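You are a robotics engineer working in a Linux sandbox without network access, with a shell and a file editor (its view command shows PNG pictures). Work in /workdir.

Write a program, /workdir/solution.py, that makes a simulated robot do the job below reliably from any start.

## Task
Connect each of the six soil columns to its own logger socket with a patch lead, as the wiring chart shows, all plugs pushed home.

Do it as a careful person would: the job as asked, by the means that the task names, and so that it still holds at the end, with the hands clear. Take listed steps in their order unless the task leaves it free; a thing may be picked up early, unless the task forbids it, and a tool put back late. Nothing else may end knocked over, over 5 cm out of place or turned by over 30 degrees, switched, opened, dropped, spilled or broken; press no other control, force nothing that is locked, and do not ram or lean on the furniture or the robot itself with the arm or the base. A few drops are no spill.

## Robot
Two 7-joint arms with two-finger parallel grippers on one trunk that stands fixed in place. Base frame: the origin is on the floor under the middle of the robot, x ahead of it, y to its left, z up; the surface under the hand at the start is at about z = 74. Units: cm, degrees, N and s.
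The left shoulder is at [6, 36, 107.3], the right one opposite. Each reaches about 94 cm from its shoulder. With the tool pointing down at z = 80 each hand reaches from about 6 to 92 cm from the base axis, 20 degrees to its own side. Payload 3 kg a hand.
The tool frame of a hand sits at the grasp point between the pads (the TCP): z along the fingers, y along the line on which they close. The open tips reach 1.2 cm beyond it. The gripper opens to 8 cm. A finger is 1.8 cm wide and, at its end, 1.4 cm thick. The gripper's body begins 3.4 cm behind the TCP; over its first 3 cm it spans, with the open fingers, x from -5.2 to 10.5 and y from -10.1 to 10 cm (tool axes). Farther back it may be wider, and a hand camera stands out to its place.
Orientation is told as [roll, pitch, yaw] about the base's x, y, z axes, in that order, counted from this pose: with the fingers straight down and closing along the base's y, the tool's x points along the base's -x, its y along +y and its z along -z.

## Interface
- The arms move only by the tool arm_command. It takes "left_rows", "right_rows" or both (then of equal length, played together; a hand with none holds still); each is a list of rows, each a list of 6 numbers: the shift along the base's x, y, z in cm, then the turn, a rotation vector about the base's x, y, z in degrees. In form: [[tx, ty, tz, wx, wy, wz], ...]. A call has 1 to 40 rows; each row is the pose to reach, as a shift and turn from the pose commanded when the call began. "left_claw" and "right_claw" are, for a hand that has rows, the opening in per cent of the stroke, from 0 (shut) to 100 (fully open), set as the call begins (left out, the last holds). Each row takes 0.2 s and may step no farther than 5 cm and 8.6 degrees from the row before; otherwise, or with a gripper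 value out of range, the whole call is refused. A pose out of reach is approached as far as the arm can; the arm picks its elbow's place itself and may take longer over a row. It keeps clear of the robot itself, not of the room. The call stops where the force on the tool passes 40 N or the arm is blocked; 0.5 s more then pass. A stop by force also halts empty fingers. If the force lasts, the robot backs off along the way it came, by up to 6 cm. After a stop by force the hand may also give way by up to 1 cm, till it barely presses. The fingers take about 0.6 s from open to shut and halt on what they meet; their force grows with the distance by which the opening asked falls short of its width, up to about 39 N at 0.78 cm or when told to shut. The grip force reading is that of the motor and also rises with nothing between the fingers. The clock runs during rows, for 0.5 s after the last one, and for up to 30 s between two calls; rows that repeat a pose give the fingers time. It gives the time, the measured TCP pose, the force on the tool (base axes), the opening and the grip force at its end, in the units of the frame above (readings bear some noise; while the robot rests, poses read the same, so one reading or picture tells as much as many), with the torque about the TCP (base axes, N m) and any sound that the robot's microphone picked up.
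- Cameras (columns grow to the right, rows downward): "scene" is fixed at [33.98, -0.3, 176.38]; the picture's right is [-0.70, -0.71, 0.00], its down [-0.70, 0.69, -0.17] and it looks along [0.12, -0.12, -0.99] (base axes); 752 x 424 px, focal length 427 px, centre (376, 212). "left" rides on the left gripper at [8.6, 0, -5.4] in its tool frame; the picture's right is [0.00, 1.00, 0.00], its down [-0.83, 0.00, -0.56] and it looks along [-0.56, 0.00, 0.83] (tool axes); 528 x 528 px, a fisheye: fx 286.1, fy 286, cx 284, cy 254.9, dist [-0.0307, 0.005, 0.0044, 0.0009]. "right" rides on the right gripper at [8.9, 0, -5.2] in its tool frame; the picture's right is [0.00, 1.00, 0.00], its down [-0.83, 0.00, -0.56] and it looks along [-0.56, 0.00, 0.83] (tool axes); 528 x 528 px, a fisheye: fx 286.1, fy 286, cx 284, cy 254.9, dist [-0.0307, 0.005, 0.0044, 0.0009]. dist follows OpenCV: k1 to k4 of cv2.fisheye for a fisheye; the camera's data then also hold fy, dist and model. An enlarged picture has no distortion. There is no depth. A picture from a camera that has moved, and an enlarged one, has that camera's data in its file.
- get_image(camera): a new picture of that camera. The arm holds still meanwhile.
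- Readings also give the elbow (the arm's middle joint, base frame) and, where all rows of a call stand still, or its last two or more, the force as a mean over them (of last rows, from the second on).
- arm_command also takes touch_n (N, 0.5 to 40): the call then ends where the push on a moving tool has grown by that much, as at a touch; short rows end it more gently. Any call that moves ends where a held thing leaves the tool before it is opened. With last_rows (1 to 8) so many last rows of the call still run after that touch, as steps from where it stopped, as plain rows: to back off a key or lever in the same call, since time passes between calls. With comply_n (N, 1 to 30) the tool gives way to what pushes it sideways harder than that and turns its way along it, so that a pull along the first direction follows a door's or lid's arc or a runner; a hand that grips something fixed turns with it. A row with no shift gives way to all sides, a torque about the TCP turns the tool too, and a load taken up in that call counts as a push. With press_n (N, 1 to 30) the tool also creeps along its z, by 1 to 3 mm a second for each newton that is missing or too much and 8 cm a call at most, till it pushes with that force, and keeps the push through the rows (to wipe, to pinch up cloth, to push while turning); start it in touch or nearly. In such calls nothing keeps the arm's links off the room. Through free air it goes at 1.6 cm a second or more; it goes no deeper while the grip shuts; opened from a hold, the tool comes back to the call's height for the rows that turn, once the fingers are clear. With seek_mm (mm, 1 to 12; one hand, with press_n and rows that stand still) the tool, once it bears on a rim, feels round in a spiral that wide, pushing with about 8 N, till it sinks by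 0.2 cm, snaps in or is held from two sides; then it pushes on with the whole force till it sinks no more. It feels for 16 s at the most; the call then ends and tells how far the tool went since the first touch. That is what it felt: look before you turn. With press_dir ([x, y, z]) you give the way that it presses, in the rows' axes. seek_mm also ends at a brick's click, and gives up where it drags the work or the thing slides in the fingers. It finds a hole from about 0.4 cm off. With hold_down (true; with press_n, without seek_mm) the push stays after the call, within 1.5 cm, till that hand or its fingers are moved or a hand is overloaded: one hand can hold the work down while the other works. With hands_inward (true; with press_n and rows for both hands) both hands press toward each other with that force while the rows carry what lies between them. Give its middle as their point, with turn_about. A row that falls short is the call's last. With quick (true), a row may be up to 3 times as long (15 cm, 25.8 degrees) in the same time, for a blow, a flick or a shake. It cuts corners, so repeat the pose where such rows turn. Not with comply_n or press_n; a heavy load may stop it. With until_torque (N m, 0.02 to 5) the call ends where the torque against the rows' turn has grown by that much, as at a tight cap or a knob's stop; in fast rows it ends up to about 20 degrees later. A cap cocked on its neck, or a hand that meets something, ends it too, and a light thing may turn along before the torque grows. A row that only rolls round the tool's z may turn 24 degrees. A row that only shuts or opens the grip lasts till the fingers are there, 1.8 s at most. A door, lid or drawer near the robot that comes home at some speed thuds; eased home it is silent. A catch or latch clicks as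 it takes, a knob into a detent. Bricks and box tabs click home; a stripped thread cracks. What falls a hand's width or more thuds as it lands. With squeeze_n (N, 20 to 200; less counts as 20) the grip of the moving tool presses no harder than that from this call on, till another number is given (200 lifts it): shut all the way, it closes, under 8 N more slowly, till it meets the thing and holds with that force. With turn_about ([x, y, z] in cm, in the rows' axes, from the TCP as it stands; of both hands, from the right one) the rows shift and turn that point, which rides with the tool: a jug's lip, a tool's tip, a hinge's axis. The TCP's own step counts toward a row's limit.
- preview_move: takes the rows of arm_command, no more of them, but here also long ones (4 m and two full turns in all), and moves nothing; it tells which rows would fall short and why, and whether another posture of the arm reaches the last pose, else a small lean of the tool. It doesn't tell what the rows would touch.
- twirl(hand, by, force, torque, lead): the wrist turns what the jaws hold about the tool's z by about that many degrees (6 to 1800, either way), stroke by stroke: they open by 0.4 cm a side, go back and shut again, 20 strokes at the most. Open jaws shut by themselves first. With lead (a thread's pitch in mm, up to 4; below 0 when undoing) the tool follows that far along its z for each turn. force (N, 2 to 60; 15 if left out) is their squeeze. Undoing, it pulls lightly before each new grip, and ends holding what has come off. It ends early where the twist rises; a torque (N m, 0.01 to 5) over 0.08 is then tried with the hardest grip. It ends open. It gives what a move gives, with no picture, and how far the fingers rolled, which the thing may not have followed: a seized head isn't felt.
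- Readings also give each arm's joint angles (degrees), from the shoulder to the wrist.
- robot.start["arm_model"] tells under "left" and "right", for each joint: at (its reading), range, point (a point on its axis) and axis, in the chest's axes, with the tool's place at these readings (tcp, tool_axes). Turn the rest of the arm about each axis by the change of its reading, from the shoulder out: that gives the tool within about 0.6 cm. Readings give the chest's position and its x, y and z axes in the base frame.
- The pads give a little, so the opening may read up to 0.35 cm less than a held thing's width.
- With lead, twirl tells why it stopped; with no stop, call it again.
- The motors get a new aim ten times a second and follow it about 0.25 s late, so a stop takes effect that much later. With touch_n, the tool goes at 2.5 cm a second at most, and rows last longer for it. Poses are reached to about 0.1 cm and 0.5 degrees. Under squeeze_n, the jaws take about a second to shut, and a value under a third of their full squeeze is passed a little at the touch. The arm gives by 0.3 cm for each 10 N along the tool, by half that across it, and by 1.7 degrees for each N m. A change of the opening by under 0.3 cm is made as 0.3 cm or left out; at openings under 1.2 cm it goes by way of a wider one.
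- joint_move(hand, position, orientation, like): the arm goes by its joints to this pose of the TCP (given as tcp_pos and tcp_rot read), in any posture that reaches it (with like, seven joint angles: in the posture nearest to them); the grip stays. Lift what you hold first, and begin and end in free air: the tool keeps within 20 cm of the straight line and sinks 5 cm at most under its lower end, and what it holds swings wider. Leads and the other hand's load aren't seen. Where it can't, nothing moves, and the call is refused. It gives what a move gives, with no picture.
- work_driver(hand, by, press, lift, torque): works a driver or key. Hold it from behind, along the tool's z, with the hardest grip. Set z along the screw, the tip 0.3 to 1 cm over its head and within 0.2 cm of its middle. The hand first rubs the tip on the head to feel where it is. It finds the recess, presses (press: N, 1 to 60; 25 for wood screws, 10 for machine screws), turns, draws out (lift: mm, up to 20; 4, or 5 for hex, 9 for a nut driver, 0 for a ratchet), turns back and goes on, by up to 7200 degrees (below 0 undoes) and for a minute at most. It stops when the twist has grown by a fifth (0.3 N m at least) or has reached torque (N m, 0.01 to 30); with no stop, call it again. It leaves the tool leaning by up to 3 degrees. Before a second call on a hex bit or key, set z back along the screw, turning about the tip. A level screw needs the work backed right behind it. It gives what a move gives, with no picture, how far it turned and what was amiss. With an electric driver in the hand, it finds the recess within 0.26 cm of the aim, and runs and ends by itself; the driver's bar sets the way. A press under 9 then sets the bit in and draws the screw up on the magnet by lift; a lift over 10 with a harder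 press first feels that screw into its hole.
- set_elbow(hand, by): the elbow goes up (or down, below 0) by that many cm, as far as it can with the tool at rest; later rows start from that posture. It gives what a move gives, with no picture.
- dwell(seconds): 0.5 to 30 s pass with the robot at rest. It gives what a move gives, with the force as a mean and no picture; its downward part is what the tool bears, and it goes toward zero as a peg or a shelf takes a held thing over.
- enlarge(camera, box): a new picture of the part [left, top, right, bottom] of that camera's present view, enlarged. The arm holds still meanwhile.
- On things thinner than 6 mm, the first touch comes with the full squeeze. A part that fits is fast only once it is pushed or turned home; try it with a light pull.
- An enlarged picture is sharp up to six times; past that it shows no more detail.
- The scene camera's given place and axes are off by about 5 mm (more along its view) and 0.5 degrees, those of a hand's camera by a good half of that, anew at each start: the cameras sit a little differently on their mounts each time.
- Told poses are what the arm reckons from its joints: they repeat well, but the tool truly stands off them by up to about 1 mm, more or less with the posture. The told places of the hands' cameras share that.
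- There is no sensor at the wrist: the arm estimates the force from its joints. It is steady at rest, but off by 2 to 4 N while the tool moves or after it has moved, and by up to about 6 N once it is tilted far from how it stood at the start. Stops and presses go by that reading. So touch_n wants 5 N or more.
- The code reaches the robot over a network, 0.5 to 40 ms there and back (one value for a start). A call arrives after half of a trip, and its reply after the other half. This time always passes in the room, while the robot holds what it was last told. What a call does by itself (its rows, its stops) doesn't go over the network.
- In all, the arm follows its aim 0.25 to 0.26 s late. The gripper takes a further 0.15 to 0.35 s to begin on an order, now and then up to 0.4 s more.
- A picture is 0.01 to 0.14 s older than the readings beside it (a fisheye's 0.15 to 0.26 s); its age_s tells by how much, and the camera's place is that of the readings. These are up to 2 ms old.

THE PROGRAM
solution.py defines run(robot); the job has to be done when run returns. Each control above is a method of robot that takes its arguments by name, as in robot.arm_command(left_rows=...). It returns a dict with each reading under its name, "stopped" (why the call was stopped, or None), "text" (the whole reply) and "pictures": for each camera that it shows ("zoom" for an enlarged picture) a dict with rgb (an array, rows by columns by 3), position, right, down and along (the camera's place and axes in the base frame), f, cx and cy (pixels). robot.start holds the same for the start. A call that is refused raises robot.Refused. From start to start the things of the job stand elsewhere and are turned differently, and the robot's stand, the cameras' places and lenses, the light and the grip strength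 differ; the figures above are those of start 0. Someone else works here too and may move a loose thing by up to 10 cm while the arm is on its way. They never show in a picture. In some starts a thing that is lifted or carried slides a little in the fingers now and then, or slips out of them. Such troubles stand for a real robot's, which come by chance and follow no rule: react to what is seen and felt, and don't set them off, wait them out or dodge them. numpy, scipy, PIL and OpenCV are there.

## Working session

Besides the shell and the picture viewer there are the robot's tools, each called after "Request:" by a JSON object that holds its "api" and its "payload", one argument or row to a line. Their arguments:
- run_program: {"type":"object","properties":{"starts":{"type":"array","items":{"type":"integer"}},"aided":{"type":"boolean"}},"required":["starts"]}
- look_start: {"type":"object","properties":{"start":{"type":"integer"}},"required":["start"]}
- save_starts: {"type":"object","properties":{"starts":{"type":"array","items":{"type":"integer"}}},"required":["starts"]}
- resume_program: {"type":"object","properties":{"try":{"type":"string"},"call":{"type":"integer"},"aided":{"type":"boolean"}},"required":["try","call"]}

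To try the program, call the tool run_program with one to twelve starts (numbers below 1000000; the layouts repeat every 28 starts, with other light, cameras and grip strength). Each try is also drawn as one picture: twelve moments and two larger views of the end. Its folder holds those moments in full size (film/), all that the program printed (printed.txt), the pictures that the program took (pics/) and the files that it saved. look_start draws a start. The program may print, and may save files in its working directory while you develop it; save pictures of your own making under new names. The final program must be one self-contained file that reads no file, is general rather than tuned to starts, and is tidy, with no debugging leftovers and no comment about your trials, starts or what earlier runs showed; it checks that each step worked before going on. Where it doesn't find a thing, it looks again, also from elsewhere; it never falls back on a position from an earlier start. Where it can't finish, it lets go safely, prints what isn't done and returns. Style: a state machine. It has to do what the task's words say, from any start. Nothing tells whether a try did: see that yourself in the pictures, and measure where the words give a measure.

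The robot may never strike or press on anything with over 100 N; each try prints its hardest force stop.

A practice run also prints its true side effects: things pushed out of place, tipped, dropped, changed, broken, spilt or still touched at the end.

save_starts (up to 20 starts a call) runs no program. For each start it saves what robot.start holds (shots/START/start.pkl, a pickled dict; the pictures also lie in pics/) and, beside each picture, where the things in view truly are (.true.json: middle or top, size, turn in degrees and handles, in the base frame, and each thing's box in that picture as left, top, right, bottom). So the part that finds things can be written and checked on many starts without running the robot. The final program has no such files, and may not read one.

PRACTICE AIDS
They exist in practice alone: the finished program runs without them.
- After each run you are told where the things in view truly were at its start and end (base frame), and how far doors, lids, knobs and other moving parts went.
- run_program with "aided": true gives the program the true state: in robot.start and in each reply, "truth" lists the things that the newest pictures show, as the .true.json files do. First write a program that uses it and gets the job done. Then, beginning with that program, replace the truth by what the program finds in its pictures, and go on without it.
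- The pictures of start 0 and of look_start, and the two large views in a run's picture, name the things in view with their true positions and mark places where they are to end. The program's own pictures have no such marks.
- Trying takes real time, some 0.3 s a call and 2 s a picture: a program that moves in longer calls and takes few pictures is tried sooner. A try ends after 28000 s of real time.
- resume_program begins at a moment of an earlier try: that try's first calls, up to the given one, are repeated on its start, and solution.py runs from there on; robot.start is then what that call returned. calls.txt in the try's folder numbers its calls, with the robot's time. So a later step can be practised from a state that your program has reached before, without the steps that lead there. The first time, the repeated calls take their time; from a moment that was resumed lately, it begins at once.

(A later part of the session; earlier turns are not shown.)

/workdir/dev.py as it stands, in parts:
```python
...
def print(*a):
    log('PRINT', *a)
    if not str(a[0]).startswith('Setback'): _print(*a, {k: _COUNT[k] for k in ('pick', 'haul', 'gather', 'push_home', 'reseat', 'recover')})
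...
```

Request:
{"api": "run_program", "payload": {
  "starts": [174,175,176,177,178,179,180,182,183,184,185,186]
}}

```text
start 174: the program ran to its end; ended at 1193 s after 447 calls; force stops 1, the hardest at 40 N; side effects: none; picture: runs/040_start174/film.png
truly, at the start (base frame, cm): red patch lead middle [55.5, 15.1, 75.4]; red jack plug middle [49.1, 2.2, 74.6], turned 157.0 degrees; red jack plug middle [52.8, 0.6, 74.6], turned 169.0 degrees; yellow patch lead middle [46.8, -22.6, 74.1]; yellow jack plug middle [50.4, -8.3, 74.6], turned -30.0 degrees; yellow jack plug middle [54.1, -9.8, 74.6], turned -19.0 degrees; green patch lead middle [59.1, 16.2, 74.4]; green jack plug middle [58.5, 2.7, 74.6], turned -87.0 degrees; green jack plug middle [62.2, 0.7, 74.6], turned 103.0 degrees; blue patch lead middle [55.1, -34.9, 74.3]; blue jack plug middle [55.2, -20.0, 74.6], turned 48.0 degrees; blue jack plug middle [60.4, -21.0, 74.6], turned -123.0 degrees; purple patch lead middle [64.9, 17.4, 74.4]; purple jack plug middle [70.0, 3.5, 74.6], turned 68.0 degrees; purple jack plug middle [73.5, 5.4, 74.6], turned 33.0 degrees; orange patch lead middle [59.7, -25.4, 74.3]
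truly, at the end (base frame, cm): red patch lead middle [67.5, 12.5, 77.0]; red jack plug middle [75.9, 28.0, 78.5], turned -128.0 degrees; red jack plug middle [75.9, -5.1, 78.5], turned -94.0 degrees; yellow patch lead middle [62.0, -25.0, 76.1]; yellow jack plug middle [75.9, -16.3, 78.5], turned -84.0 degrees; yellow jack plug middle [75.9, -33.5, 78.5], turned -75.0 degrees; green patch lead middle [62.9, 11.7, 76.3]; green jack plug middle [75.9, 19.5, 78.5], turned -99.0 degrees; green jack plug middle [75.9, 2.2, 78.5], turned -81.0 degrees; blue patch lead middle [63.2, -13.1, 75.5]; blue jack plug middle [75.9, -1.5, 78.5], turned -36.0 degrees; blue jack plug middle [75.9, -25.0, 78.5], turned -55.0 degrees; purple patch lead middle [62.6, -0.2, 76.4]; purple jack plug middle [75.9, -12.6, 78.5], turned 128.0 degrees; purple jack plug middle [75.9, 11.0, 78.5], turned -107.0 degrees; orange patch lead middle [64.2, -25.4, 76.1]
Setback: the left hand did not get to [67.5  2.  76.3]
Setback: the left hand did not get to [55.   4.7 76.8]
All six columns are connected.

start 175: the program ran to its end; ended at 1385 s after 498 calls; force stops 0; side effects: none; picture: runs/040_start175/film.png
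truly, at the start (base frame, cm): red patch lead middle [45.6, 10.9, 74.3]; red jack plug middle [43.1, -3.6, 74.6], turned 79.0 degrees; red jack plug middle [47.1, -3.7, 74.6], turned 72.0 degrees; yellow patch lead middle [44.1, -37.7, 74.3]; yellow jack plug middle [43.8, -23.0, 74.6], turned 108.0 degrees; yellow jack plug middle [47.8, -23.4, 74.6], turned 53.0 degrees; green patch lead middle [58.4, 15.2, 74.3]; green jack plug middle [53.4, 1.3, 74.6], turned 85.0 degrees; green jack plug middle [57.3, 0.5, 74.6], turned 120.0 degrees; blue patch lead middle [57.2, -22.9, 74.3]; blue jack plug middle [51.9, -9.3, 74.6], turned -162.0 degrees; blue jack plug middle [55.8, -8.0, 74.6], turned 177.0 degrees; purple patch lead middle [69.0, 17.6, 76.5]; purple jack plug middle [64.0, 4.8, 74.6], turned 61.0 degrees; purple jack plug middle [68.0, 4.1, 74.6], turned 61.0 degrees; orange patch lead middle [59.4, -34.8, 74.3]
truly, at the end (base frame, cm): red patch lead middle [57.0, 11.0, 76.3]; red jack plug middle [70.9, 2.2, 78.5], turned -58.0 degrees; red jack plug middle [70.9, 19.5, 78.5], turned -161.0 degrees; yellow patch lead middle [57.0, -24.9, 76.1]; yellow jack plug middle [70.9, -16.3, 78.5], turned -60.0 degrees; yellow jack plug middle [70.8, -33.5, 78.5], turned 107.0 degrees; green patch lead middle [59.2, 11.4, 76.5]; green jack plug middle [70.9, -5.2, 78.5], turned -78.0 degrees; green jack plug middle [70.9, 28.0, 78.5], turned -122.0 degrees; blue patch lead middle [66.4, -22.7, 78.1]; blue jack plug middle [70.9, -42.0, 78.5], turned -48.0 degrees; blue jack plug middle [70.9, -8.9, 78.5], turned -89.0 degrees; purple patch lead middle [58.1, 1.6, 76.1]; purple jack plug middle [70.9, -12.6, 78.5], turned -90.0 degrees; purple jack plug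 middle [70.9, 11.0, 78.5], turned 120.0 degrees; orange patch lead middle [59.1, -17.8, 76.3]
Setback: the right hand did not get to [ 64.5 -42.   83.5]
Setback: the blue plug has turned in the fingers
Setback: the right hand did not get to [64.5 -8.8 83.5]
All six columns are connected.

start 176: the program ran to its end; ended at 1318 s after 469 calls; force stops 0; side effects: none; picture: runs/040_start176/film.png
truly, at the start (base frame, cm): red patch lead middle [49.2, 19.6, 74.3]; red jack plug middle [50.5, 4.9, 74.6], turned 94.0 degrees; red jack plug middle [54.4, 5.7, 74.6], turned 90.0 degrees; yellow patch lead middle [50.2, -23.7, 74.3]; yellow jack plug middle [47.8, -9.1, 74.6], turned 117.0 degrees; yellow jack plug middle [51.8, -9.0, 74.6], turned 61.0 degrees; green patch lead middle [62.5, 32.9, 74.3]; green jack plug middle [58.3, 18.7, 74.6], turned 88.0 degrees; green jack plug middle [62.2, 18.1, 74.6], turned 124.0 degrees; blue patch lead middle [63.3, -18.9, 74.3]; blue jack plug middle [57.6, -5.3, 74.6], turned 95.0 degrees; blue jack plug middle [61.5, -4.2, 74.6], turned 108.0 degrees; purple patch lead middle [71.5, 18.5, 74.3]; purple jack plug middle [64.7, 5.4, 74.6], turned 101.0 degrees; purple jack plug middle [68.5, 4.1, 74.6], turned 45.0 degrees; orange patch lead middle [74.8, -16.2, 74.5]
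truly, at the end (base frame, cm): red patch lead middle [62.0, 21.2, 76.1]; red jack plug middle [75.9, 12.2, 78.5], turned 2.0 degrees; red jack plug middle [75.9, 29.5, 78.5], turned -105.0 degrees; yellow patch lead middle [62.0, -15.0, 76.1]; yellow jack plug middle [75.9, -6.2, 78.5], turned -143.0 degrees; yellow jack plug middle [75.9, -23.5, 78.5], turned 47.0 degrees; green patch lead middle [64.3, 21.5, 76.2]; green jack plug middle [75.9, 4.9, 78.5], turned -110.0 degrees; green jack plug middle [75.9, 38.0, 78.5], turned 146.0 degrees; blue patch lead middle [64.2, -15.4, 76.3]; blue jack plug middle [75.8, 1.1, 78.5], turned -112.0 degrees; blue jack plug middle [75.8, -32.0, 78.5], turned 27.0 degrees; purple patch lead middle [62.7, 9.2, 75.8]; purple jack plug middle [75.9, -2.6, 78.5], turned -115.0 degrees; purple jack plug middle [75.9, 21.0, 78.5], turned -105.0 degrees; orange patch lead middle [62.8, -1.9, 76.1]
All six columns are connected.

start 177: the program ran to its end; ended at 1125 s after 407 calls; force stops 0; side effects: none; picture: runs/040_start177/film.png
truly, at the start (base frame, cm): red patch lead middle [42.2, 11.3, 74.3]; red jack plug middle [41.7, -3.5, 74.6], turned 87.0 degrees; red jack plug middle [45.7, -3.0, 74.6], turned 80.0 degrees; yellow patch lead middle [41.6, -38.8, 74.3]; yellow jack plug middle [38.4, -24.4, 74.6], turned 120.0 degrees; yellow jack plug middle [42.4, -24.0, 74.6], turned 64.0 degrees; green patch lead middle [50.5, 4.6, 74.3]; green jack plug middle [48.3, -10.0, 74.6], turned 96.0 degrees; green jack plug middle [52.3, -10.0, 74.6], turned 132.0 degrees; blue patch lead middle [56.5, -41.9, 74.4]; blue jack plug middle [48.3, -29.1, 74.6], turned -163.0 degrees; blue jack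 plug middle [53.1, -28.1, 74.6], turned -59.0 degrees; purple patch lead middle [63.1, -1.2, 74.3]; purple jack plug middle [57.6, -14.4, 74.6], turned 81.0 degrees; purple jack plug middle [61.2, -16.0, 74.6], turned 64.0 degrees; orange patch lead middle [54.8, -38.8, 74.3]
truly, at the end (base frame, cm): red patch lead middle [52.0, 1.0, 76.1]; red jack plug middle [65.9, -7.8, 78.5], turned -55.0 degrees; red jack plug middle [65.9, 9.5, 78.5], turned -133.0 degrees; yellow patch lead middle [52.2, -35.5, 75.9]; yellow jack plug middle [65.9, -26.3, 78.5], turned -143.0 degrees; yellow jack plug middle [65.9, -43.5, 78.5], turned -60.0 degrees; green patch lead middle [54.3, 1.5, 76.1]; green jack plug middle [65.9, -15.2, 78.5], turned -95.0 degrees; green jack plug middle [65.9, 18.0, 78.5], turned -98.0 degrees; blue patch lead middle [52.7, -23.7, 76.0]; blue jack plug middle [65.9, -11.5, 78.5], turned -69.0 degrees; blue jack plug middle [65.8, -35.0, 78.5], turned 27.0 degrees; purple patch lead middle [56.4, -12.4, 75.9]; purple jack plug middle [65.9, -22.6, 78.5], turned -94.0 degrees; purple jack plug middle [65.9, 1.0, 78.5], turned -117.0 degrees; orange patch lead middle [54.3, -35.4, 76.1]
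All six columns are connected.

start 178: the program ran to its end; ended at 1296 s after 449 calls; force stops 0; side effects: none; picture: runs/040_start178/film.png
truly, at the start (base frame, cm): red patch lead middle [58.7, 21.9, 74.3]; red jack plug middle [49.5, 10.4, 74.6], turned 44.0 degrees; red jack plug middle [52.9, 8.3, 74.6], turned -25.0 degrees; yellow patch lead middle [46.3, -18.4, 74.1]; yellow jack plug middle [49.4, -4.0, 74.6], turned -106.0 degrees; yellow jack plug middle [53.1, -5.3, 74.6], turned -17.0 degrees; green patch lead middle [54.1, 16.4, 74.6]; green jack plug middle [55.7, 1.8, 74.6], turned -70.0 degrees; green jack plug middle [59.5, 3.0, 74.6], turned 110.0 degrees; blue patch lead middle [57.5, -20.6, 74.3]; blue jack plug middle [58.8, -5.9, 74.6], turned 68.0 degrees; blue jack plug middle [62.7, -6.8, 74.6], turned 80.0 degrees; purple patch lead middle [73.7, 20.5, 74.3]; purple jack plug middle [68.4, 7.6, 74.6], turned -9.0 degrees; purple jack plug middle [71.9, 5.6, 74.6], turned 68.0 degrees; orange patch lead middle [74.6, -16.4, 74.3]
truly, at the end (base frame, cm): red patch lead middle [62.0, 16.0, 76.2]; red jack plug middle [75.9, 7.2, 78.5], turned -35.0 degrees; red jack plug middle [75.9, 24.5, 78.5], turned -151.0 degrees; yellow patch lead middle [62.0, -20.0, 76.1]; yellow jack plug middle [75.9, -11.3, 78.5], turned -131.0 degrees; yellow jack plug middle [75.9, -28.5, 78.5], turned -40.0 degrees; green patch lead middle [65.0, 18.1, 76.8]; green jack plug middle [75.9, -0.2, 78.5], turned 40.0 degrees; green jack plug middle [75.9, 33.0, 78.5], turned 118.0 degrees; blue patch lead middle [64.5, -20.4, 76.2]; blue jack plug middle [75.9, -3.9, 78.5], turned -92.0 degrees; blue jack plug middle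 [75.9, -37.0, 78.5], turned 37.0 degrees; purple patch lead middle [63.2, 3.2, 76.2]; purple jack plug middle [75.9, -7.6, 78.5], turned -87.0 degrees; purple jack plug middle [75.9, 16.0, 78.5], turned -104.0 degrees; orange patch lead middle [69.3, -4.3, 76.8]
Setback: the orange plug is no longer where it was seen
Setback: the orange plug is no longer where it was seen
All six columns are connected.

start 179: the program ran to its end; ended at 1207 s after 454 calls; force stops 0; side effects: none; picture: runs/040_start179/film.png
truly, at the start (base frame, cm): red patch lead middle [50.5, 26.2, 74.3]; red jack plug middle [51.2, 11.5, 74.6], turned 92.0 degrees; red jack plug middle [55.1, 12.2, 74.6], turned 89.0 degrees; yellow patch lead middle [48.2, -35.0, 74.3]; yellow jack plug middle [49.9, -20.0, 74.6], turned 57.0 degrees; yellow jack plug middle [53.2, -21.5, 74.6], turned -59.0 degrees; green patch lead middle [57.0, 19.7, 74.3]; green jack plug middle [58.5, 5.0, 74.6], turned 2.0 degrees; green jack plug middle [62.4, 6.0, 74.6], turned 30.0 degrees; blue patch lead middle [57.4, -28.2, 74.3]; blue jack plug middle [58.1, -13.7, 74.6], turned 80.0 degrees; blue jack plug middle [63.3, -14.5, 74.6], turned -117.0 degrees; purple patch lead middle [67.4, 18.8, 74.3]; purple jack plug middle [66.7, 4.5, 74.6], turned 31.0 degrees; purple jack plug middle [71.0, 4.1, 74.6], turned 85.0 degrees; orange patch lead middle [62.8, -19.9, 74.3]
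truly, at the end (base frame, cm): red patch lead middle [62.1, 15.5, 75.9]; red jack plug middle [75.9, 7.2, 78.5], turned -65.0 degrees; red jack plug middle [75.9, 24.5, 78.5], turned -131.0 degrees; yellow patch lead middle [62.9, -20.5, 76.3]; yellow jack plug middle [75.9, -28.5, 78.5], turned 10.0 degrees; yellow jack plug middle [75.9, -11.3, 78.5], turned -157.0 degrees; green patch lead middle [62.8, 5.2, 76.0]; green jack plug middle [75.9, -7.5, 78.5], turned -107.0 degrees; green jack plug middle [75.9, 16.0, 78.5], turned -144.0 degrees; blue patch lead middle [62.8, -8.3, 75.8]; blue jack plug middle [75.9, 3.5, 78.5], turned -47.0 degrees; blue jack plug middle [75.9, -20.0, 78.5], turned 76.0 degrees; purple patch lead middle [64.3, 16.6, 76.1]; purple jack plug middle [75.9, -0.2, 78.5], turned -102.0 degrees; purple jack plug middle [75.9, 33.0, 78.5], turned -140.0 degrees; orange patch lead middle [66.0, -20.2, 76.3]
Setback: the fingers closed to 1.41 cm, not on the orange plug alone
Setback: the fingers closed to 1.41 cm, not on the orange plug alone
Setback: the fingers met something on the way down
Setback: the left hand did not get to [69.4  7.2 83.5]
All six columns are connected.

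start 180: the program ran to its end; ended at 1214 s after 445 calls; force stops 0; side effects: none; picture: runs/040_start180/film.png
truly, at the start (base frame, cm): red patch lead middle [53.5, 16.2, 74.3]; red jack plug middle [51.4, 1.6, 74.6], turned 88.0 degrees; red jack plug middle [55.4, 1.6, 74.6], turned 85.0 degrees; yellow patch lead middle [45.6, -33.1, 74.3]; yellow jack plug middle [45.3, -18.3, 74.6], turned 108.0 degrees; yellow jack plug middle [49.3, -18.8, 74.6], turned 52.0 degrees; green patch lead middle [54.5, 4.2, 74.3]; green jack plug middle [50.7, -10.3, 74.6], turned 149.0 degrees; green jack plug middle [54.6, -9.4, 74.6], turned 60.0 degrees; blue patch lead middle [55.2, -41.2, 74.4]; blue jack plug middle [53.0, -25.9, 74.6], turned 89.0 degrees; blue jack plug middle [56.6, -27.4, 74.8], turned -3.0 degrees; purple patch lead middle [67.9, 14.7, 74.3]; purple jack plug middle [63.8, 1.0, 74.6], turned 88.0 degrees; purple jack plug middle [67.6, -0.3, 74.6], turned 71.0 degrees; orange patch lead middle [59.9, -28.7, 74.3]
truly, at the end (base frame, cm): red patch lead middle [57.8, -5.7, 75.8]; red jack plug middle [70.9, -17.5, 78.5], turned 130.0 degrees; red jack plug middle [70.9, 6.0, 78.5], turned -113.0 degrees; yellow patch lead middle [57.0, -30.0, 76.1]; yellow jack plug middle [70.9, -21.2, 78.5], turned 160.0 degrees; yellow jack plug middle [70.9, -38.5, 78.5], turned 32.0 degrees; green patch lead middle [57.8, 9.1, 76.1]; green jack plug middle [70.9, -2.8, 78.5], turned -39.0 degrees; green jack plug middle [70.9, 14.5, 78.5], turned -107.0 degrees; blue patch lead middle [57.7, -18.4, 76.0]; blue jack plug middle [70.9, -6.5, 78.5], turned -45.0 degrees; blue jack plug middle [70.9, -30.0, 78.5], turned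 77.0 degrees; purple patch lead middle [59.3, 6.1, 76.1]; purple jack plug middle [70.9, -10.1, 78.5], turned -115.0 degrees; purple jack plug middle [70.9, 23.0, 78.5], turned -116.0 degrees; orange patch lead middle [59.3, -30.4, 76.2]
All six columns are connected.

start 182: the program ran to its end; ended at 1139 s after 423 calls; force stops 0; side effects: none; picture: runs/040_start182/film.png
truly, at the start (base frame, cm): red patch lead middle [48.5, 19.4, 74.2]; red jack plug middle [51.2, 4.9, 74.6], turned -176.0 degrees; red jack plug middle [55.0, 6.2, 74.6], turned 172.0 degrees; yellow patch lead middle [47.9, -25.4, 74.2]; yellow jack plug middle [49.2, -10.7, 74.6], turned 5.0 degrees; yellow jack plug middle [53.1, -11.6, 74.6], turned 6.0 degrees; green patch lead middle [59.4, 10.1, 74.3]; green jack plug middle [59.0, -4.8, 74.6], turned 34.0 degrees; green jack plug middle [62.9, -4.0, 74.6], turned -14.0 degrees; blue patch lead middle [63.8, -31.1, 74.3]; blue jack plug middle [57.6, -17.7, 74.6], turned 96.0 degrees; blue jack plug middle [61.4, -16.5, 74.6], turned 113.0 degrees; purple patch lead middle [65.1, 13.9, 74.3]; purple jack plug middle [69.2, -0.6, 74.6], turned 89.0 degrees; purple jack plug middle [72.3, 1.6, 74.6], turned -3.0 degrees; orange patch lead middle [73.1, -41.0, 74.5]
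truly, at the end (base frame, cm): red patch lead middle [62.0, 6.0, 76.1]; red jack plug middle [75.9, -2.8, 78.5], turned -51.0 degrees; red jack plug middle [75.9, 14.5, 78.5], turned -168.0 degrees; yellow patch lead middle [62.0, -30.0, 76.0]; yellow jack plug middle [75.9, -21.3, 78.5], turned -36.0 degrees; yellow jack plug middle [75.9, -38.5, 78.5], turned 61.0 degrees; green patch lead middle [72.1, 5.5, 77.3]; green jack plug middle [75.8, -10.1, 78.5], turned -91.0 degrees; green jack plug middle [75.9, 23.0, 78.5], turned -90.0 degrees; blue patch lead middle [62.8, -18.1, 75.9]; blue jack plug middle [75.9, -6.5, 78.5], turned 57.0 degrees; blue jack plug middle [75.9, -30.0, 78.5], turned -1.0 degrees; purple patch lead middle [66.0, -5.4, 76.9]; purple jack plug middle [75.9, -17.6, 78.5], turned 112.0 degrees; purple jack plug middle [75.9, 6.0, 78.5], turned -105.0 degrees; orange patch lead middle [64.0, -30.5, 76.1]
Setback: the left hand cannot get to the green plug
All six columns are connected.

start 183: the program ran to its end; ended at 1082 s after 406 calls; force stops 0; side effects: none; picture: runs/040_start183/film.png
truly, at the start (base frame, cm): red patch lead middle [48.3, 8.6, 74.3]; red jack plug middle [46.0, -6.4, 74.6], turned 137.0 degrees; red jack plug middle [49.8, -5.5, 74.6], turned -139.0 degrees; yellow patch lead middle [52.0, -45.9, 74.3]; yellow jack plug middle [51.3, -31.2, 74.6], turned 110.0 degrees; yellow jack plug middle [55.3, -31.5, 74.6], turned 54.0 degrees; green patch lead middle [53.5, 10.9, 74.3]; green jack plug middle [54.9, -3.3, 74.6], turned -97.0 degrees; green jack plug middle [58.1, -3.5, 74.6], turned 108.0 degrees; blue patch lead middle [44.9, -28.9, 74.2]; blue jack plug middle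 [51.4, -15.7, 74.6], turned -22.0 degrees; blue jack plug middle [54.7, -17.9, 74.6], turned -14.0 degrees; purple patch lead middle [64.5, 2.3, 74.3]; purple jack plug middle [62.1, -12.3, 74.6], turned 119.0 degrees; purple jack plug middle [66.1, -12.4, 74.6], turned 63.0 degrees; orange patch lead middle [64.4, -47.6, 74.3]
truly, at the end (base frame, cm): red patch lead middle [57.0, 1.0, 76.1]; red jack plug middle [70.9, -7.8, 78.5], turned -60.0 degrees; red jack plug middle [70.9, 9.5, 78.5], turned -103.0 degrees; yellow patch lead middle [57.8, -23.3, 75.8]; yellow jack plug middle [70.9, -11.5, 78.5], turned -10.0 degrees; yellow jack plug middle [70.9, -35.0, 78.5], turned 8.0 degrees; green patch lead middle [57.7, -10.5, 76.0]; green jack plug middle [70.9, -22.5, 78.5], turned -110.0 degrees; green jack plug middle [70.9, 1.0, 78.5], turned -113.0 degrees; blue patch lead middle [57.0, -35.5, 76.1]; blue jack plug middle [70.9, -26.3, 78.5], turned -170.0 degrees; blue jack plug middle [70.9, -43.5, 78.5], turned -77.0 degrees; purple patch lead middle [59.3, 1.4, 76.2]; purple jack plug middle [70.9, -15.2, 78.5], turned -77.0 degrees; purple jack plug middle [70.9, 18.0, 78.5], turned -120.0 degrees; orange patch lead middle [59.3, -35.5, 76.1]
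All six columns are connected.

start 184: the program ran to its end; ended at 1207 s after 423 calls; force stops 0; side effects: none; picture: runs/040_start184/film.png
truly, at the start (base frame, cm): red patch lead middle [46.1, 2.6, 74.3]; red jack plug middle [43.5, -11.9, 74.6], turned 79.0 degrees; red jack plug middle [47.5, -12.1, 74.6], turned 72.0 degrees; yellow patch lead middle [47.9, -37.6, 74.4]; yellow jack plug middle [43.5, -23.4, 74.6], turned -48.0 degrees; yellow jack plug middle [46.4, -23.3, 74.6], turned -75.0 degrees; green patch lead middle [56.9, 11.5, 74.3]; green jack plug middle [55.9, -3.2, 74.6], turned 101.0 degrees; green jack plug middle [59.8, -3.0, 74.6], turned 146.0 degrees; blue patch lead middle [49.2, -34.7, 74.3]; blue jack plug middle [51.9, -20.3, 74.6], turned 17.0 degrees; blue jack plug middle [55.6, -21.5, 74.6], turned 10.0 degrees; purple patch lead middle [62.8, -1.3, 74.3]; purple jack plug middle [56.4, -14.6, 74.6], turned 77.0 degrees; purple jack plug middle [60.2, -15.8, 74.6], turned 63.0 degrees; orange patch lead middle [61.5, -36.8, 74.3]
truly, at the end (base frame, cm): red patch lead middle [57.0, 1.0, 76.1]; red jack plug middle [70.9, -7.8, 78.5], turned -53.0 degrees; red jack plug middle [70.9, 9.5, 78.5], turned -123.0 degrees; yellow patch lead middle [59.4, -35.5, 76.3]; yellow jack plug middle [70.9, -18.9, 78.5], turned -80.0 degrees; yellow jack plug middle [70.9, -52.0, 78.5], turned -10.0 degrees; green patch lead middle [59.3, 1.4, 76.1]; green jack plug middle [70.9, -15.2, 78.5], turned -80.0 degrees; green jack plug middle [70.9, 18.0, 78.5], turned -132.0 degrees; blue patch lead middle [57.0, -35.1, 76.1]; blue jack plug middle [70.9, -26.3, 78.5], turned -151.0 degrees; blue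 jack plug middle [70.9, -43.5, 78.5], turned -46.0 degrees; purple patch lead middle [57.7, -10.6, 75.8]; purple jack plug middle [70.9, -22.6, 78.5], turned 134.0 degrees; purple jack plug middle [70.9, 1.0, 78.5], turned -139.0 degrees; orange patch lead middle [57.6, -23.4, 76.0]
All six columns are connected.

start 185: the program ran to its end; ended at 1141 s after 419 calls; force stops 0; side effects: none; picture: runs/040_start185/film.png
truly, at the start (base frame, cm): red patch lead middle [41.3, 6.0, 74.3]; red jack plug middle [41.1, -8.8, 74.6], turned 100.0 degrees; red jack plug middle [45.1, -8.2, 74.6], turned -106.0 degrees; yellow patch lead middle [44.7, -46.2, 74.3]; yellow jack plug middle [38.6, -32.7, 74.6], turned 121.0 degrees; yellow jack plug middle [42.5, -31.6, 74.6], turned 170.0 degrees; green patch lead middle [45.2, -1.1, 74.3]; green jack plug middle [45.9, -15.9, 74.6], turned 78.0 degrees; green jack plug middle [49.9, -15.1, 74.6], turned -21.0 degrees; blue patch lead middle [41.8, -39.3, 74.6]; blue jack plug middle [47.5, -25.9, 74.6], turned -122.0 degrees; blue jack plug middle [50.9, -27.9, 74.6], turned 60.0 degrees; purple patch lead middle [54.7, -2.5, 74.3]; purple jack plug middle [60.5, -16.1, 74.6], turned 139.0 degrees; purple jack plug middle [63.9, -14.1, 74.6], turned 106.0 degrees; orange patch lead middle [55.3, -42.6, 74.3]
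truly, at the end (base frame, cm): red patch lead middle [52.0, 1.0, 76.1]; red jack plug middle [65.9, -7.8, 78.5], turned -80.0 degrees; red jack plug middle [65.9, 9.5, 78.5], turned -114.0 degrees; yellow patch lead middle [51.9, -35.2, 76.1]; yellow jack plug middle [65.8, -26.3, 78.5], turned 166.0 degrees; yellow jack plug middle [65.9, -43.5, 78.5], turned 68.0 degrees; green patch lead middle [54.4, 1.5, 76.2]; green jack plug middle [65.9, -15.1, 78.5], turned -76.0 degrees; green jack plug middle [65.9, 18.0, 78.5], turned -96.0 degrees; blue patch lead middle [52.6, -23.3, 76.1]; blue jack plug middle [65.9, -11.5, 78.5], turned 11.0 degrees; blue jack plug middle [65.9, -35.0, 78.5], turned 57.0 degrees; purple patch lead middle [55.2, -11.0, 76.1]; purple jack plug middle [65.9, 1.0, 78.5], turned 155.0 degrees; purple jack plug middle [65.9, -22.5, 78.5], turned -110.0 degrees; orange patch lead middle [54.3, -35.6, 76.1]
Setback: the fingers met something on the way down
All six columns are connected.

start 186: the program ran to its end; ended at 1184 s after 434 calls; force stops 0; side effects: none; picture: runs/040_start186/film.png
truly, at the start (base frame, cm): red patch lead middle [46.0, 21.4, 74.3]; red jack plug middle [44.2, 6.7, 74.6], turned 82.0 degrees; red jack plug middle [48.2, 6.8, 74.6], turned 75.0 degrees; yellow patch lead middle [57.3, -25.8, 75.1]; yellow jack plug middle [54.9, -11.1, 74.8], turned 0.0 degrees; yellow jack plug middle [58.3, -11.4, 74.6], turned 0.0 degrees; green patch lead middle [51.5, 28.4, 74.3]; green jack plug middle [50.6, 13.6, 74.6], turned 101.0 degrees; green jack plug middle [54.6, 13.9, 74.6], turned 137.0 degrees; blue patch lead middle [52.5, -14.7, 74.3]; blue jack plug middle [49.1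, 0.0, 74.6], turned 23.0 degrees; blue jack plug middle [53.3, -0.4, 74.6], turned 13.0 degrees; purple patch lead middle [69.0, 33.2, 74.3]; purple jack plug middle [65.5, 19.3, 74.6], turned 90.0 degrees; purple jack plug middle [69.3, 18.2, 74.6], turned 73.0 degrees; orange patch lead middle [61.1, -27.2, 74.3]
truly, at the end (base frame, cm): red patch lead middle [57.0, 21.1, 76.1]; red jack plug middle [70.9, 12.2, 78.5], turned -68.0 degrees; red jack plug middle [70.9, 29.5, 78.5], turned 131.0 degrees; yellow patch lead middle [57.9, -4.1, 75.8]; yellow jack plug middle [70.9, 8.5, 78.5], turned -79.0 degrees; yellow jack plug middle [70.9, -15.0, 78.5], turned 0.0 degrees; green patch lead middle [57.7, 9.4, 75.9]; green jack plug middle [70.9, -2.6, 78.5], turned -110.0 degrees; green jack plug middle [70.9, 21.0, 78.5], turned -147.0 degrees; blue patch lead middle [57.0, -15.2, 76.1]; blue jack plug middle [70.9, -6.3, 78.5], turned -156.0 degrees; blue jack plug middle [70.9, -23.5, 78.5], turned 78.0 degrees; purple patch lead middle [59.3, 21.0, 76.1]; purple jack plug middle [70.9, 4.8, 78.5], turned -100.0 degrees; purple jack plug middle [70.9, 38.0, 78.5], turned -134.0 degrees; orange patch lead middle [59.3, -15.4, 76.2]
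All six columns are connected.
```

```bash
cd /workdir && cmp solution.py runs/040_start174/solution.py && echo same040 && cmp solution.py runs/039_start161/solution.py && echo same039; wc -l solution.py; python3 -m py_compile solution.py && echo compiles; grep -nE "open\(|imwrite|pickle|truth|np\.load|np\.save" solution.py; ls -d runs/040_* ; for d in runs/039_* runs/040_*; do echo "$d: $(tail -n 1 $d/printed.txt)"; done; ls runs/040_start175
```

```text
same040
same039
1529 solution.py
compiles
runs/040_start174
runs/040_start175
runs/040_start176
runs/040_start177
runs/040_start178
runs/040_start179
runs/040_start180
runs/040_start182
runs/040_start183
runs/040_start184
runs/040_start185
runs/040_start186
runs/039_start161: All six columns are connected.
runs/039_start164: All six columns are connected.
runs/039_start166: All six columns are connected.
runs/039_start167: All six columns are connected.
runs/039_start168: All six columns are connected.
runs/039_start169: All six columns are connected.
runs/039_start170: All six columns are connected.
runs/039_start171: All six columns are connected.
runs/039_start172: All six columns are connected.
runs/039_start173: All six columns are connected.
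runs/039_start181: All six columns are connected.
runs/039_start191: All six columns are connected.
runs/040_start174: All six columns are connected.
runs/040_start175: All six columns are connected.
runs/040_start176: All six columns are connected.
runs/040_start177: All six columns are connected.
runs/040_start178: All six columns are connected.
runs/040_start179: All six columns are connected.
runs/040_start180: All six columns are connected.
runs/040_start182: All six columns are connected.
runs/040_start183: All six columns are connected.
runs/040_start184: All six columns are connected.
runs/040_start185: All six columns are connected.
runs/040_start186: All six columns are connected.
calls.txt
film
film.png
pics
printed.txt
solution.py
```

View /workdir/runs/040_start175/film.png

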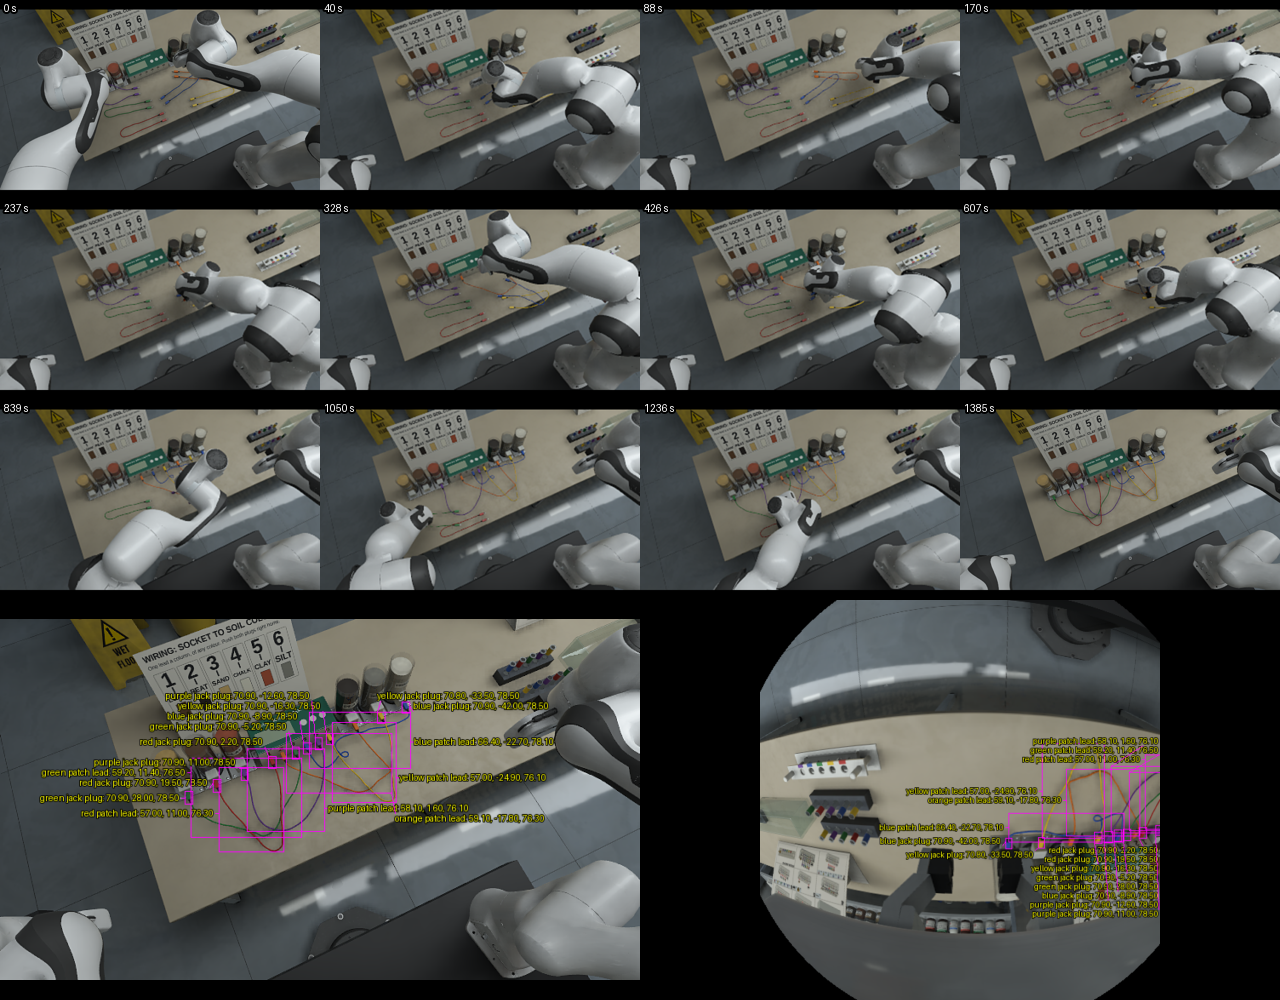

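```bash
cd /workdir && cat runs/040_start175/printed.txt | tail -n 40; ls runs/040_start175/pics | tail -n 14; ls runs/040_start175/film; tail -n 16 runs/040_start175/calls.txt | cut -c1-160; f=$(ls runs/040_start175/pics/*.json | tail -n 1); cat $f | head -c 900
```

```text
Setback: the right hand did not get to [ 64.5 -42.   83.5]
Setback: the blue plug has turned in the fingers
Setback: the right hand did not get to [64.5 -8.8 83.5]
All six columns are connected.
540_zoom.json
540_zoom.png
542_zoom.json
542_zoom.png
545_zoom.json
545_zoom.png
547_zoom.json
547_zoom.png
549_zoom.json
549_zoom.png
551_zoom.json
551_zoom.png
552_right.json
552_right.png
00_0s.png
01_40s.png
02_88s.png
03_170s.png
04_237s.png
05_328s.png
06_426s.png
07_607s.png
08_839s.png
09_1050s.png
10_1236s.png
11_1385s.png
483 1362.6 s arm_command
484 1364.8 s joint_move
485 1367.9 s arm_command
486 1367.9 s enlarge
487 1370.3 s arm_command
488 1370.3 s enlarge
489 1373.0 s arm_command
490 1373.0 s enlarge
491 1375.5 s arm_command
492 1375.5 s enlarge
493 1377.8 s arm_command
494 1377.8 s enlarge
495 1380.0 s arm_command
496 1380.0 s enlarge
497 1380.4 s get_image
498 1384.8 s arm_command
{"position": [58.23, -1.53, 97.22], "right": [0.0012, 1.0, 0.0013], "down": [0.8257, -0.0017, 0.5641], "along": [0.5641, 0.0005, -0.8257], "f": 286.1, "cx": 284.0, "cy": 254.9, "fy": 286.0, "dist": [-0.0307, 0.005, 0.0044, 0.0009], "model": "fisheye", "age_s": 0.203}
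```

```bash
cd /workdir && python3 - <<'E'
import glob,cv2,numpy as np
ds=sorted(glob.glob('runs/039_*'))+sorted(glob.glob('runs/040_*'))
for k in range(4):
    rows=[]
    for d in ds[6*k:6*k+6]:
        zs=sorted(glob.glob(d+'/pics/*_zoom.png'),key=lambda p:int(p.split('/')[-1].split('_')[0]))[-12:]
        ims=[]
        for z in zs:
            im=cv2.imread(z); ims.append(cv2.resize(im,(160,200),interpolation=cv2.INTER_AREA))
        r=np.hstack(ims)
        cv2.putText(r,d[-3:],(3,18),0,0.7,(0,255,255),2)
        rows.append(r)
    cv2.imwrite(f'/tmp/endcheck{k}.png',np.vstack(rows))
print(im.shape)
E
```

```text
Traceback (most recent call last):
  File "<stdin>", line 10, in <module>
ValueError: need at least one array to concatenate
```

View /tmp/endcheck0.png

```text
The path /tmp/endcheck0.png does not exist. Please provide a valid path.
```

```bash
cd /workdir && for d in runs/039_* runs/040_*; do echo "$d pics=$(ls $d/pics 2>/dev/null | wc -l) zoom=$(ls $d/pics 2>/dev/null | grep -c zoom.png) film=$(ls $d/film | wc -l)"; done; df -h /workdir | tail -1; python3 -c "
import cv2;print(cv2.imread('runs/040_start175/film/11_1385s.png').shape, cv2.imread('runs/040_start175/pics/551_zoom.png').shape)"
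```

```text
runs/039_start161 pics=0 zoom=0 film=0
runs/039_start164 pics=0 zoom=0 film=0
runs/039_start166 pics=0 zoom=0 film=0
runs/039_start167 pics=0 zoom=0 film=0
runs/039_start168 pics=0 zoom=0 film=0
runs/039_start169 pics=0 zoom=0 film=0
runs/039_start170 pics=0 zoom=0 film=0
runs/039_start171 pics=0 zoom=0 film=0
runs/039_start172 pics=0 zoom=0 film=0
runs/039_start173 pics=0 zoom=0 film=0
runs/039_start181 pics=0 zoom=0 film=0
runs/039_start191 pics=0 zoom=0 film=0
runs/040_start174 pics=248 zoom=60 film=12
runs/040_start175 pics=274 zoom=64 film=12
runs/040_start176 pics=256 zoom=64 film=12
runs/040_start177 pics=230 zoom=57 film=12
runs/040_start178 pics=256 zoom=62 film=12
runs/040_start179 pics=256 zoom=61 film=12
runs/040_start180 pics=240 zoom=59 film=12
runs/040_start182 pics=236 zoom=58 film=12
runs/040_start183 pics=234 zoom=56 film=12
runs/040_start184 pics=236 zoom=58 film=12
runs/040_start185 pics=236 zoom=58 film=12
runs/040_start186 pics=240 zoom=59 film=12
/dev/vda        252G  4.1G   78G   5% /
(400, 640, 3) (528, 528, 3)ls: cannot access 'runs/039_start161/film': No such file or directory
ls: cannot access 'runs/039_start164/film': No such file or directory
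ls: cannot access 'runs/039_start166/film': No such file or directory
ls: cannot access 'runs/039_start167/film': No such file or directory
ls: cannot access 'runs/039_start168/film': No such file or directory
ls: cannot access 'runs/039_start169/film': No such file or directory
ls: cannot access 'runs/039_start170/film': No such file or directory
ls: cannot access 'runs/039_start171/film': No such file or directory
ls: cannot access 'runs/039_start172/film': No such file or directory
ls: cannot access 'runs/039_start173/film': No such file or directory
ls: cannot access 'runs/039_start181/film': No such file or directory
ls: cannot access 'runs/039_start191/film': No such file or directory
```

```bash
cd /workdir && python3 - <<'E'
import glob,cv2,numpy as np
ds=sorted(glob.glob('runs/040_*'))
for k in range(2):
    rows=[]
    for d in ds[6*k:6*k+6]:
        zs=sorted(glob.glob(d+'/pics/*_zoom.png'),key=lambda p:int(p.split('/')[-1].split('_')[0]))[-12:]
        r=np.hstack([cv2.resize(cv2.imread(z),(165,165),interpolation=cv2.INTER_AREA) for z in zs])
        cv2.putText(r,d[-3:],(3,18),0,0.7,(0,255,255),2)
        rows.append(r)
    cv2.imwrite(f'/tmp/endcheck{k}.png',np.vstack(rows))
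E
```

```text
(no output)
```

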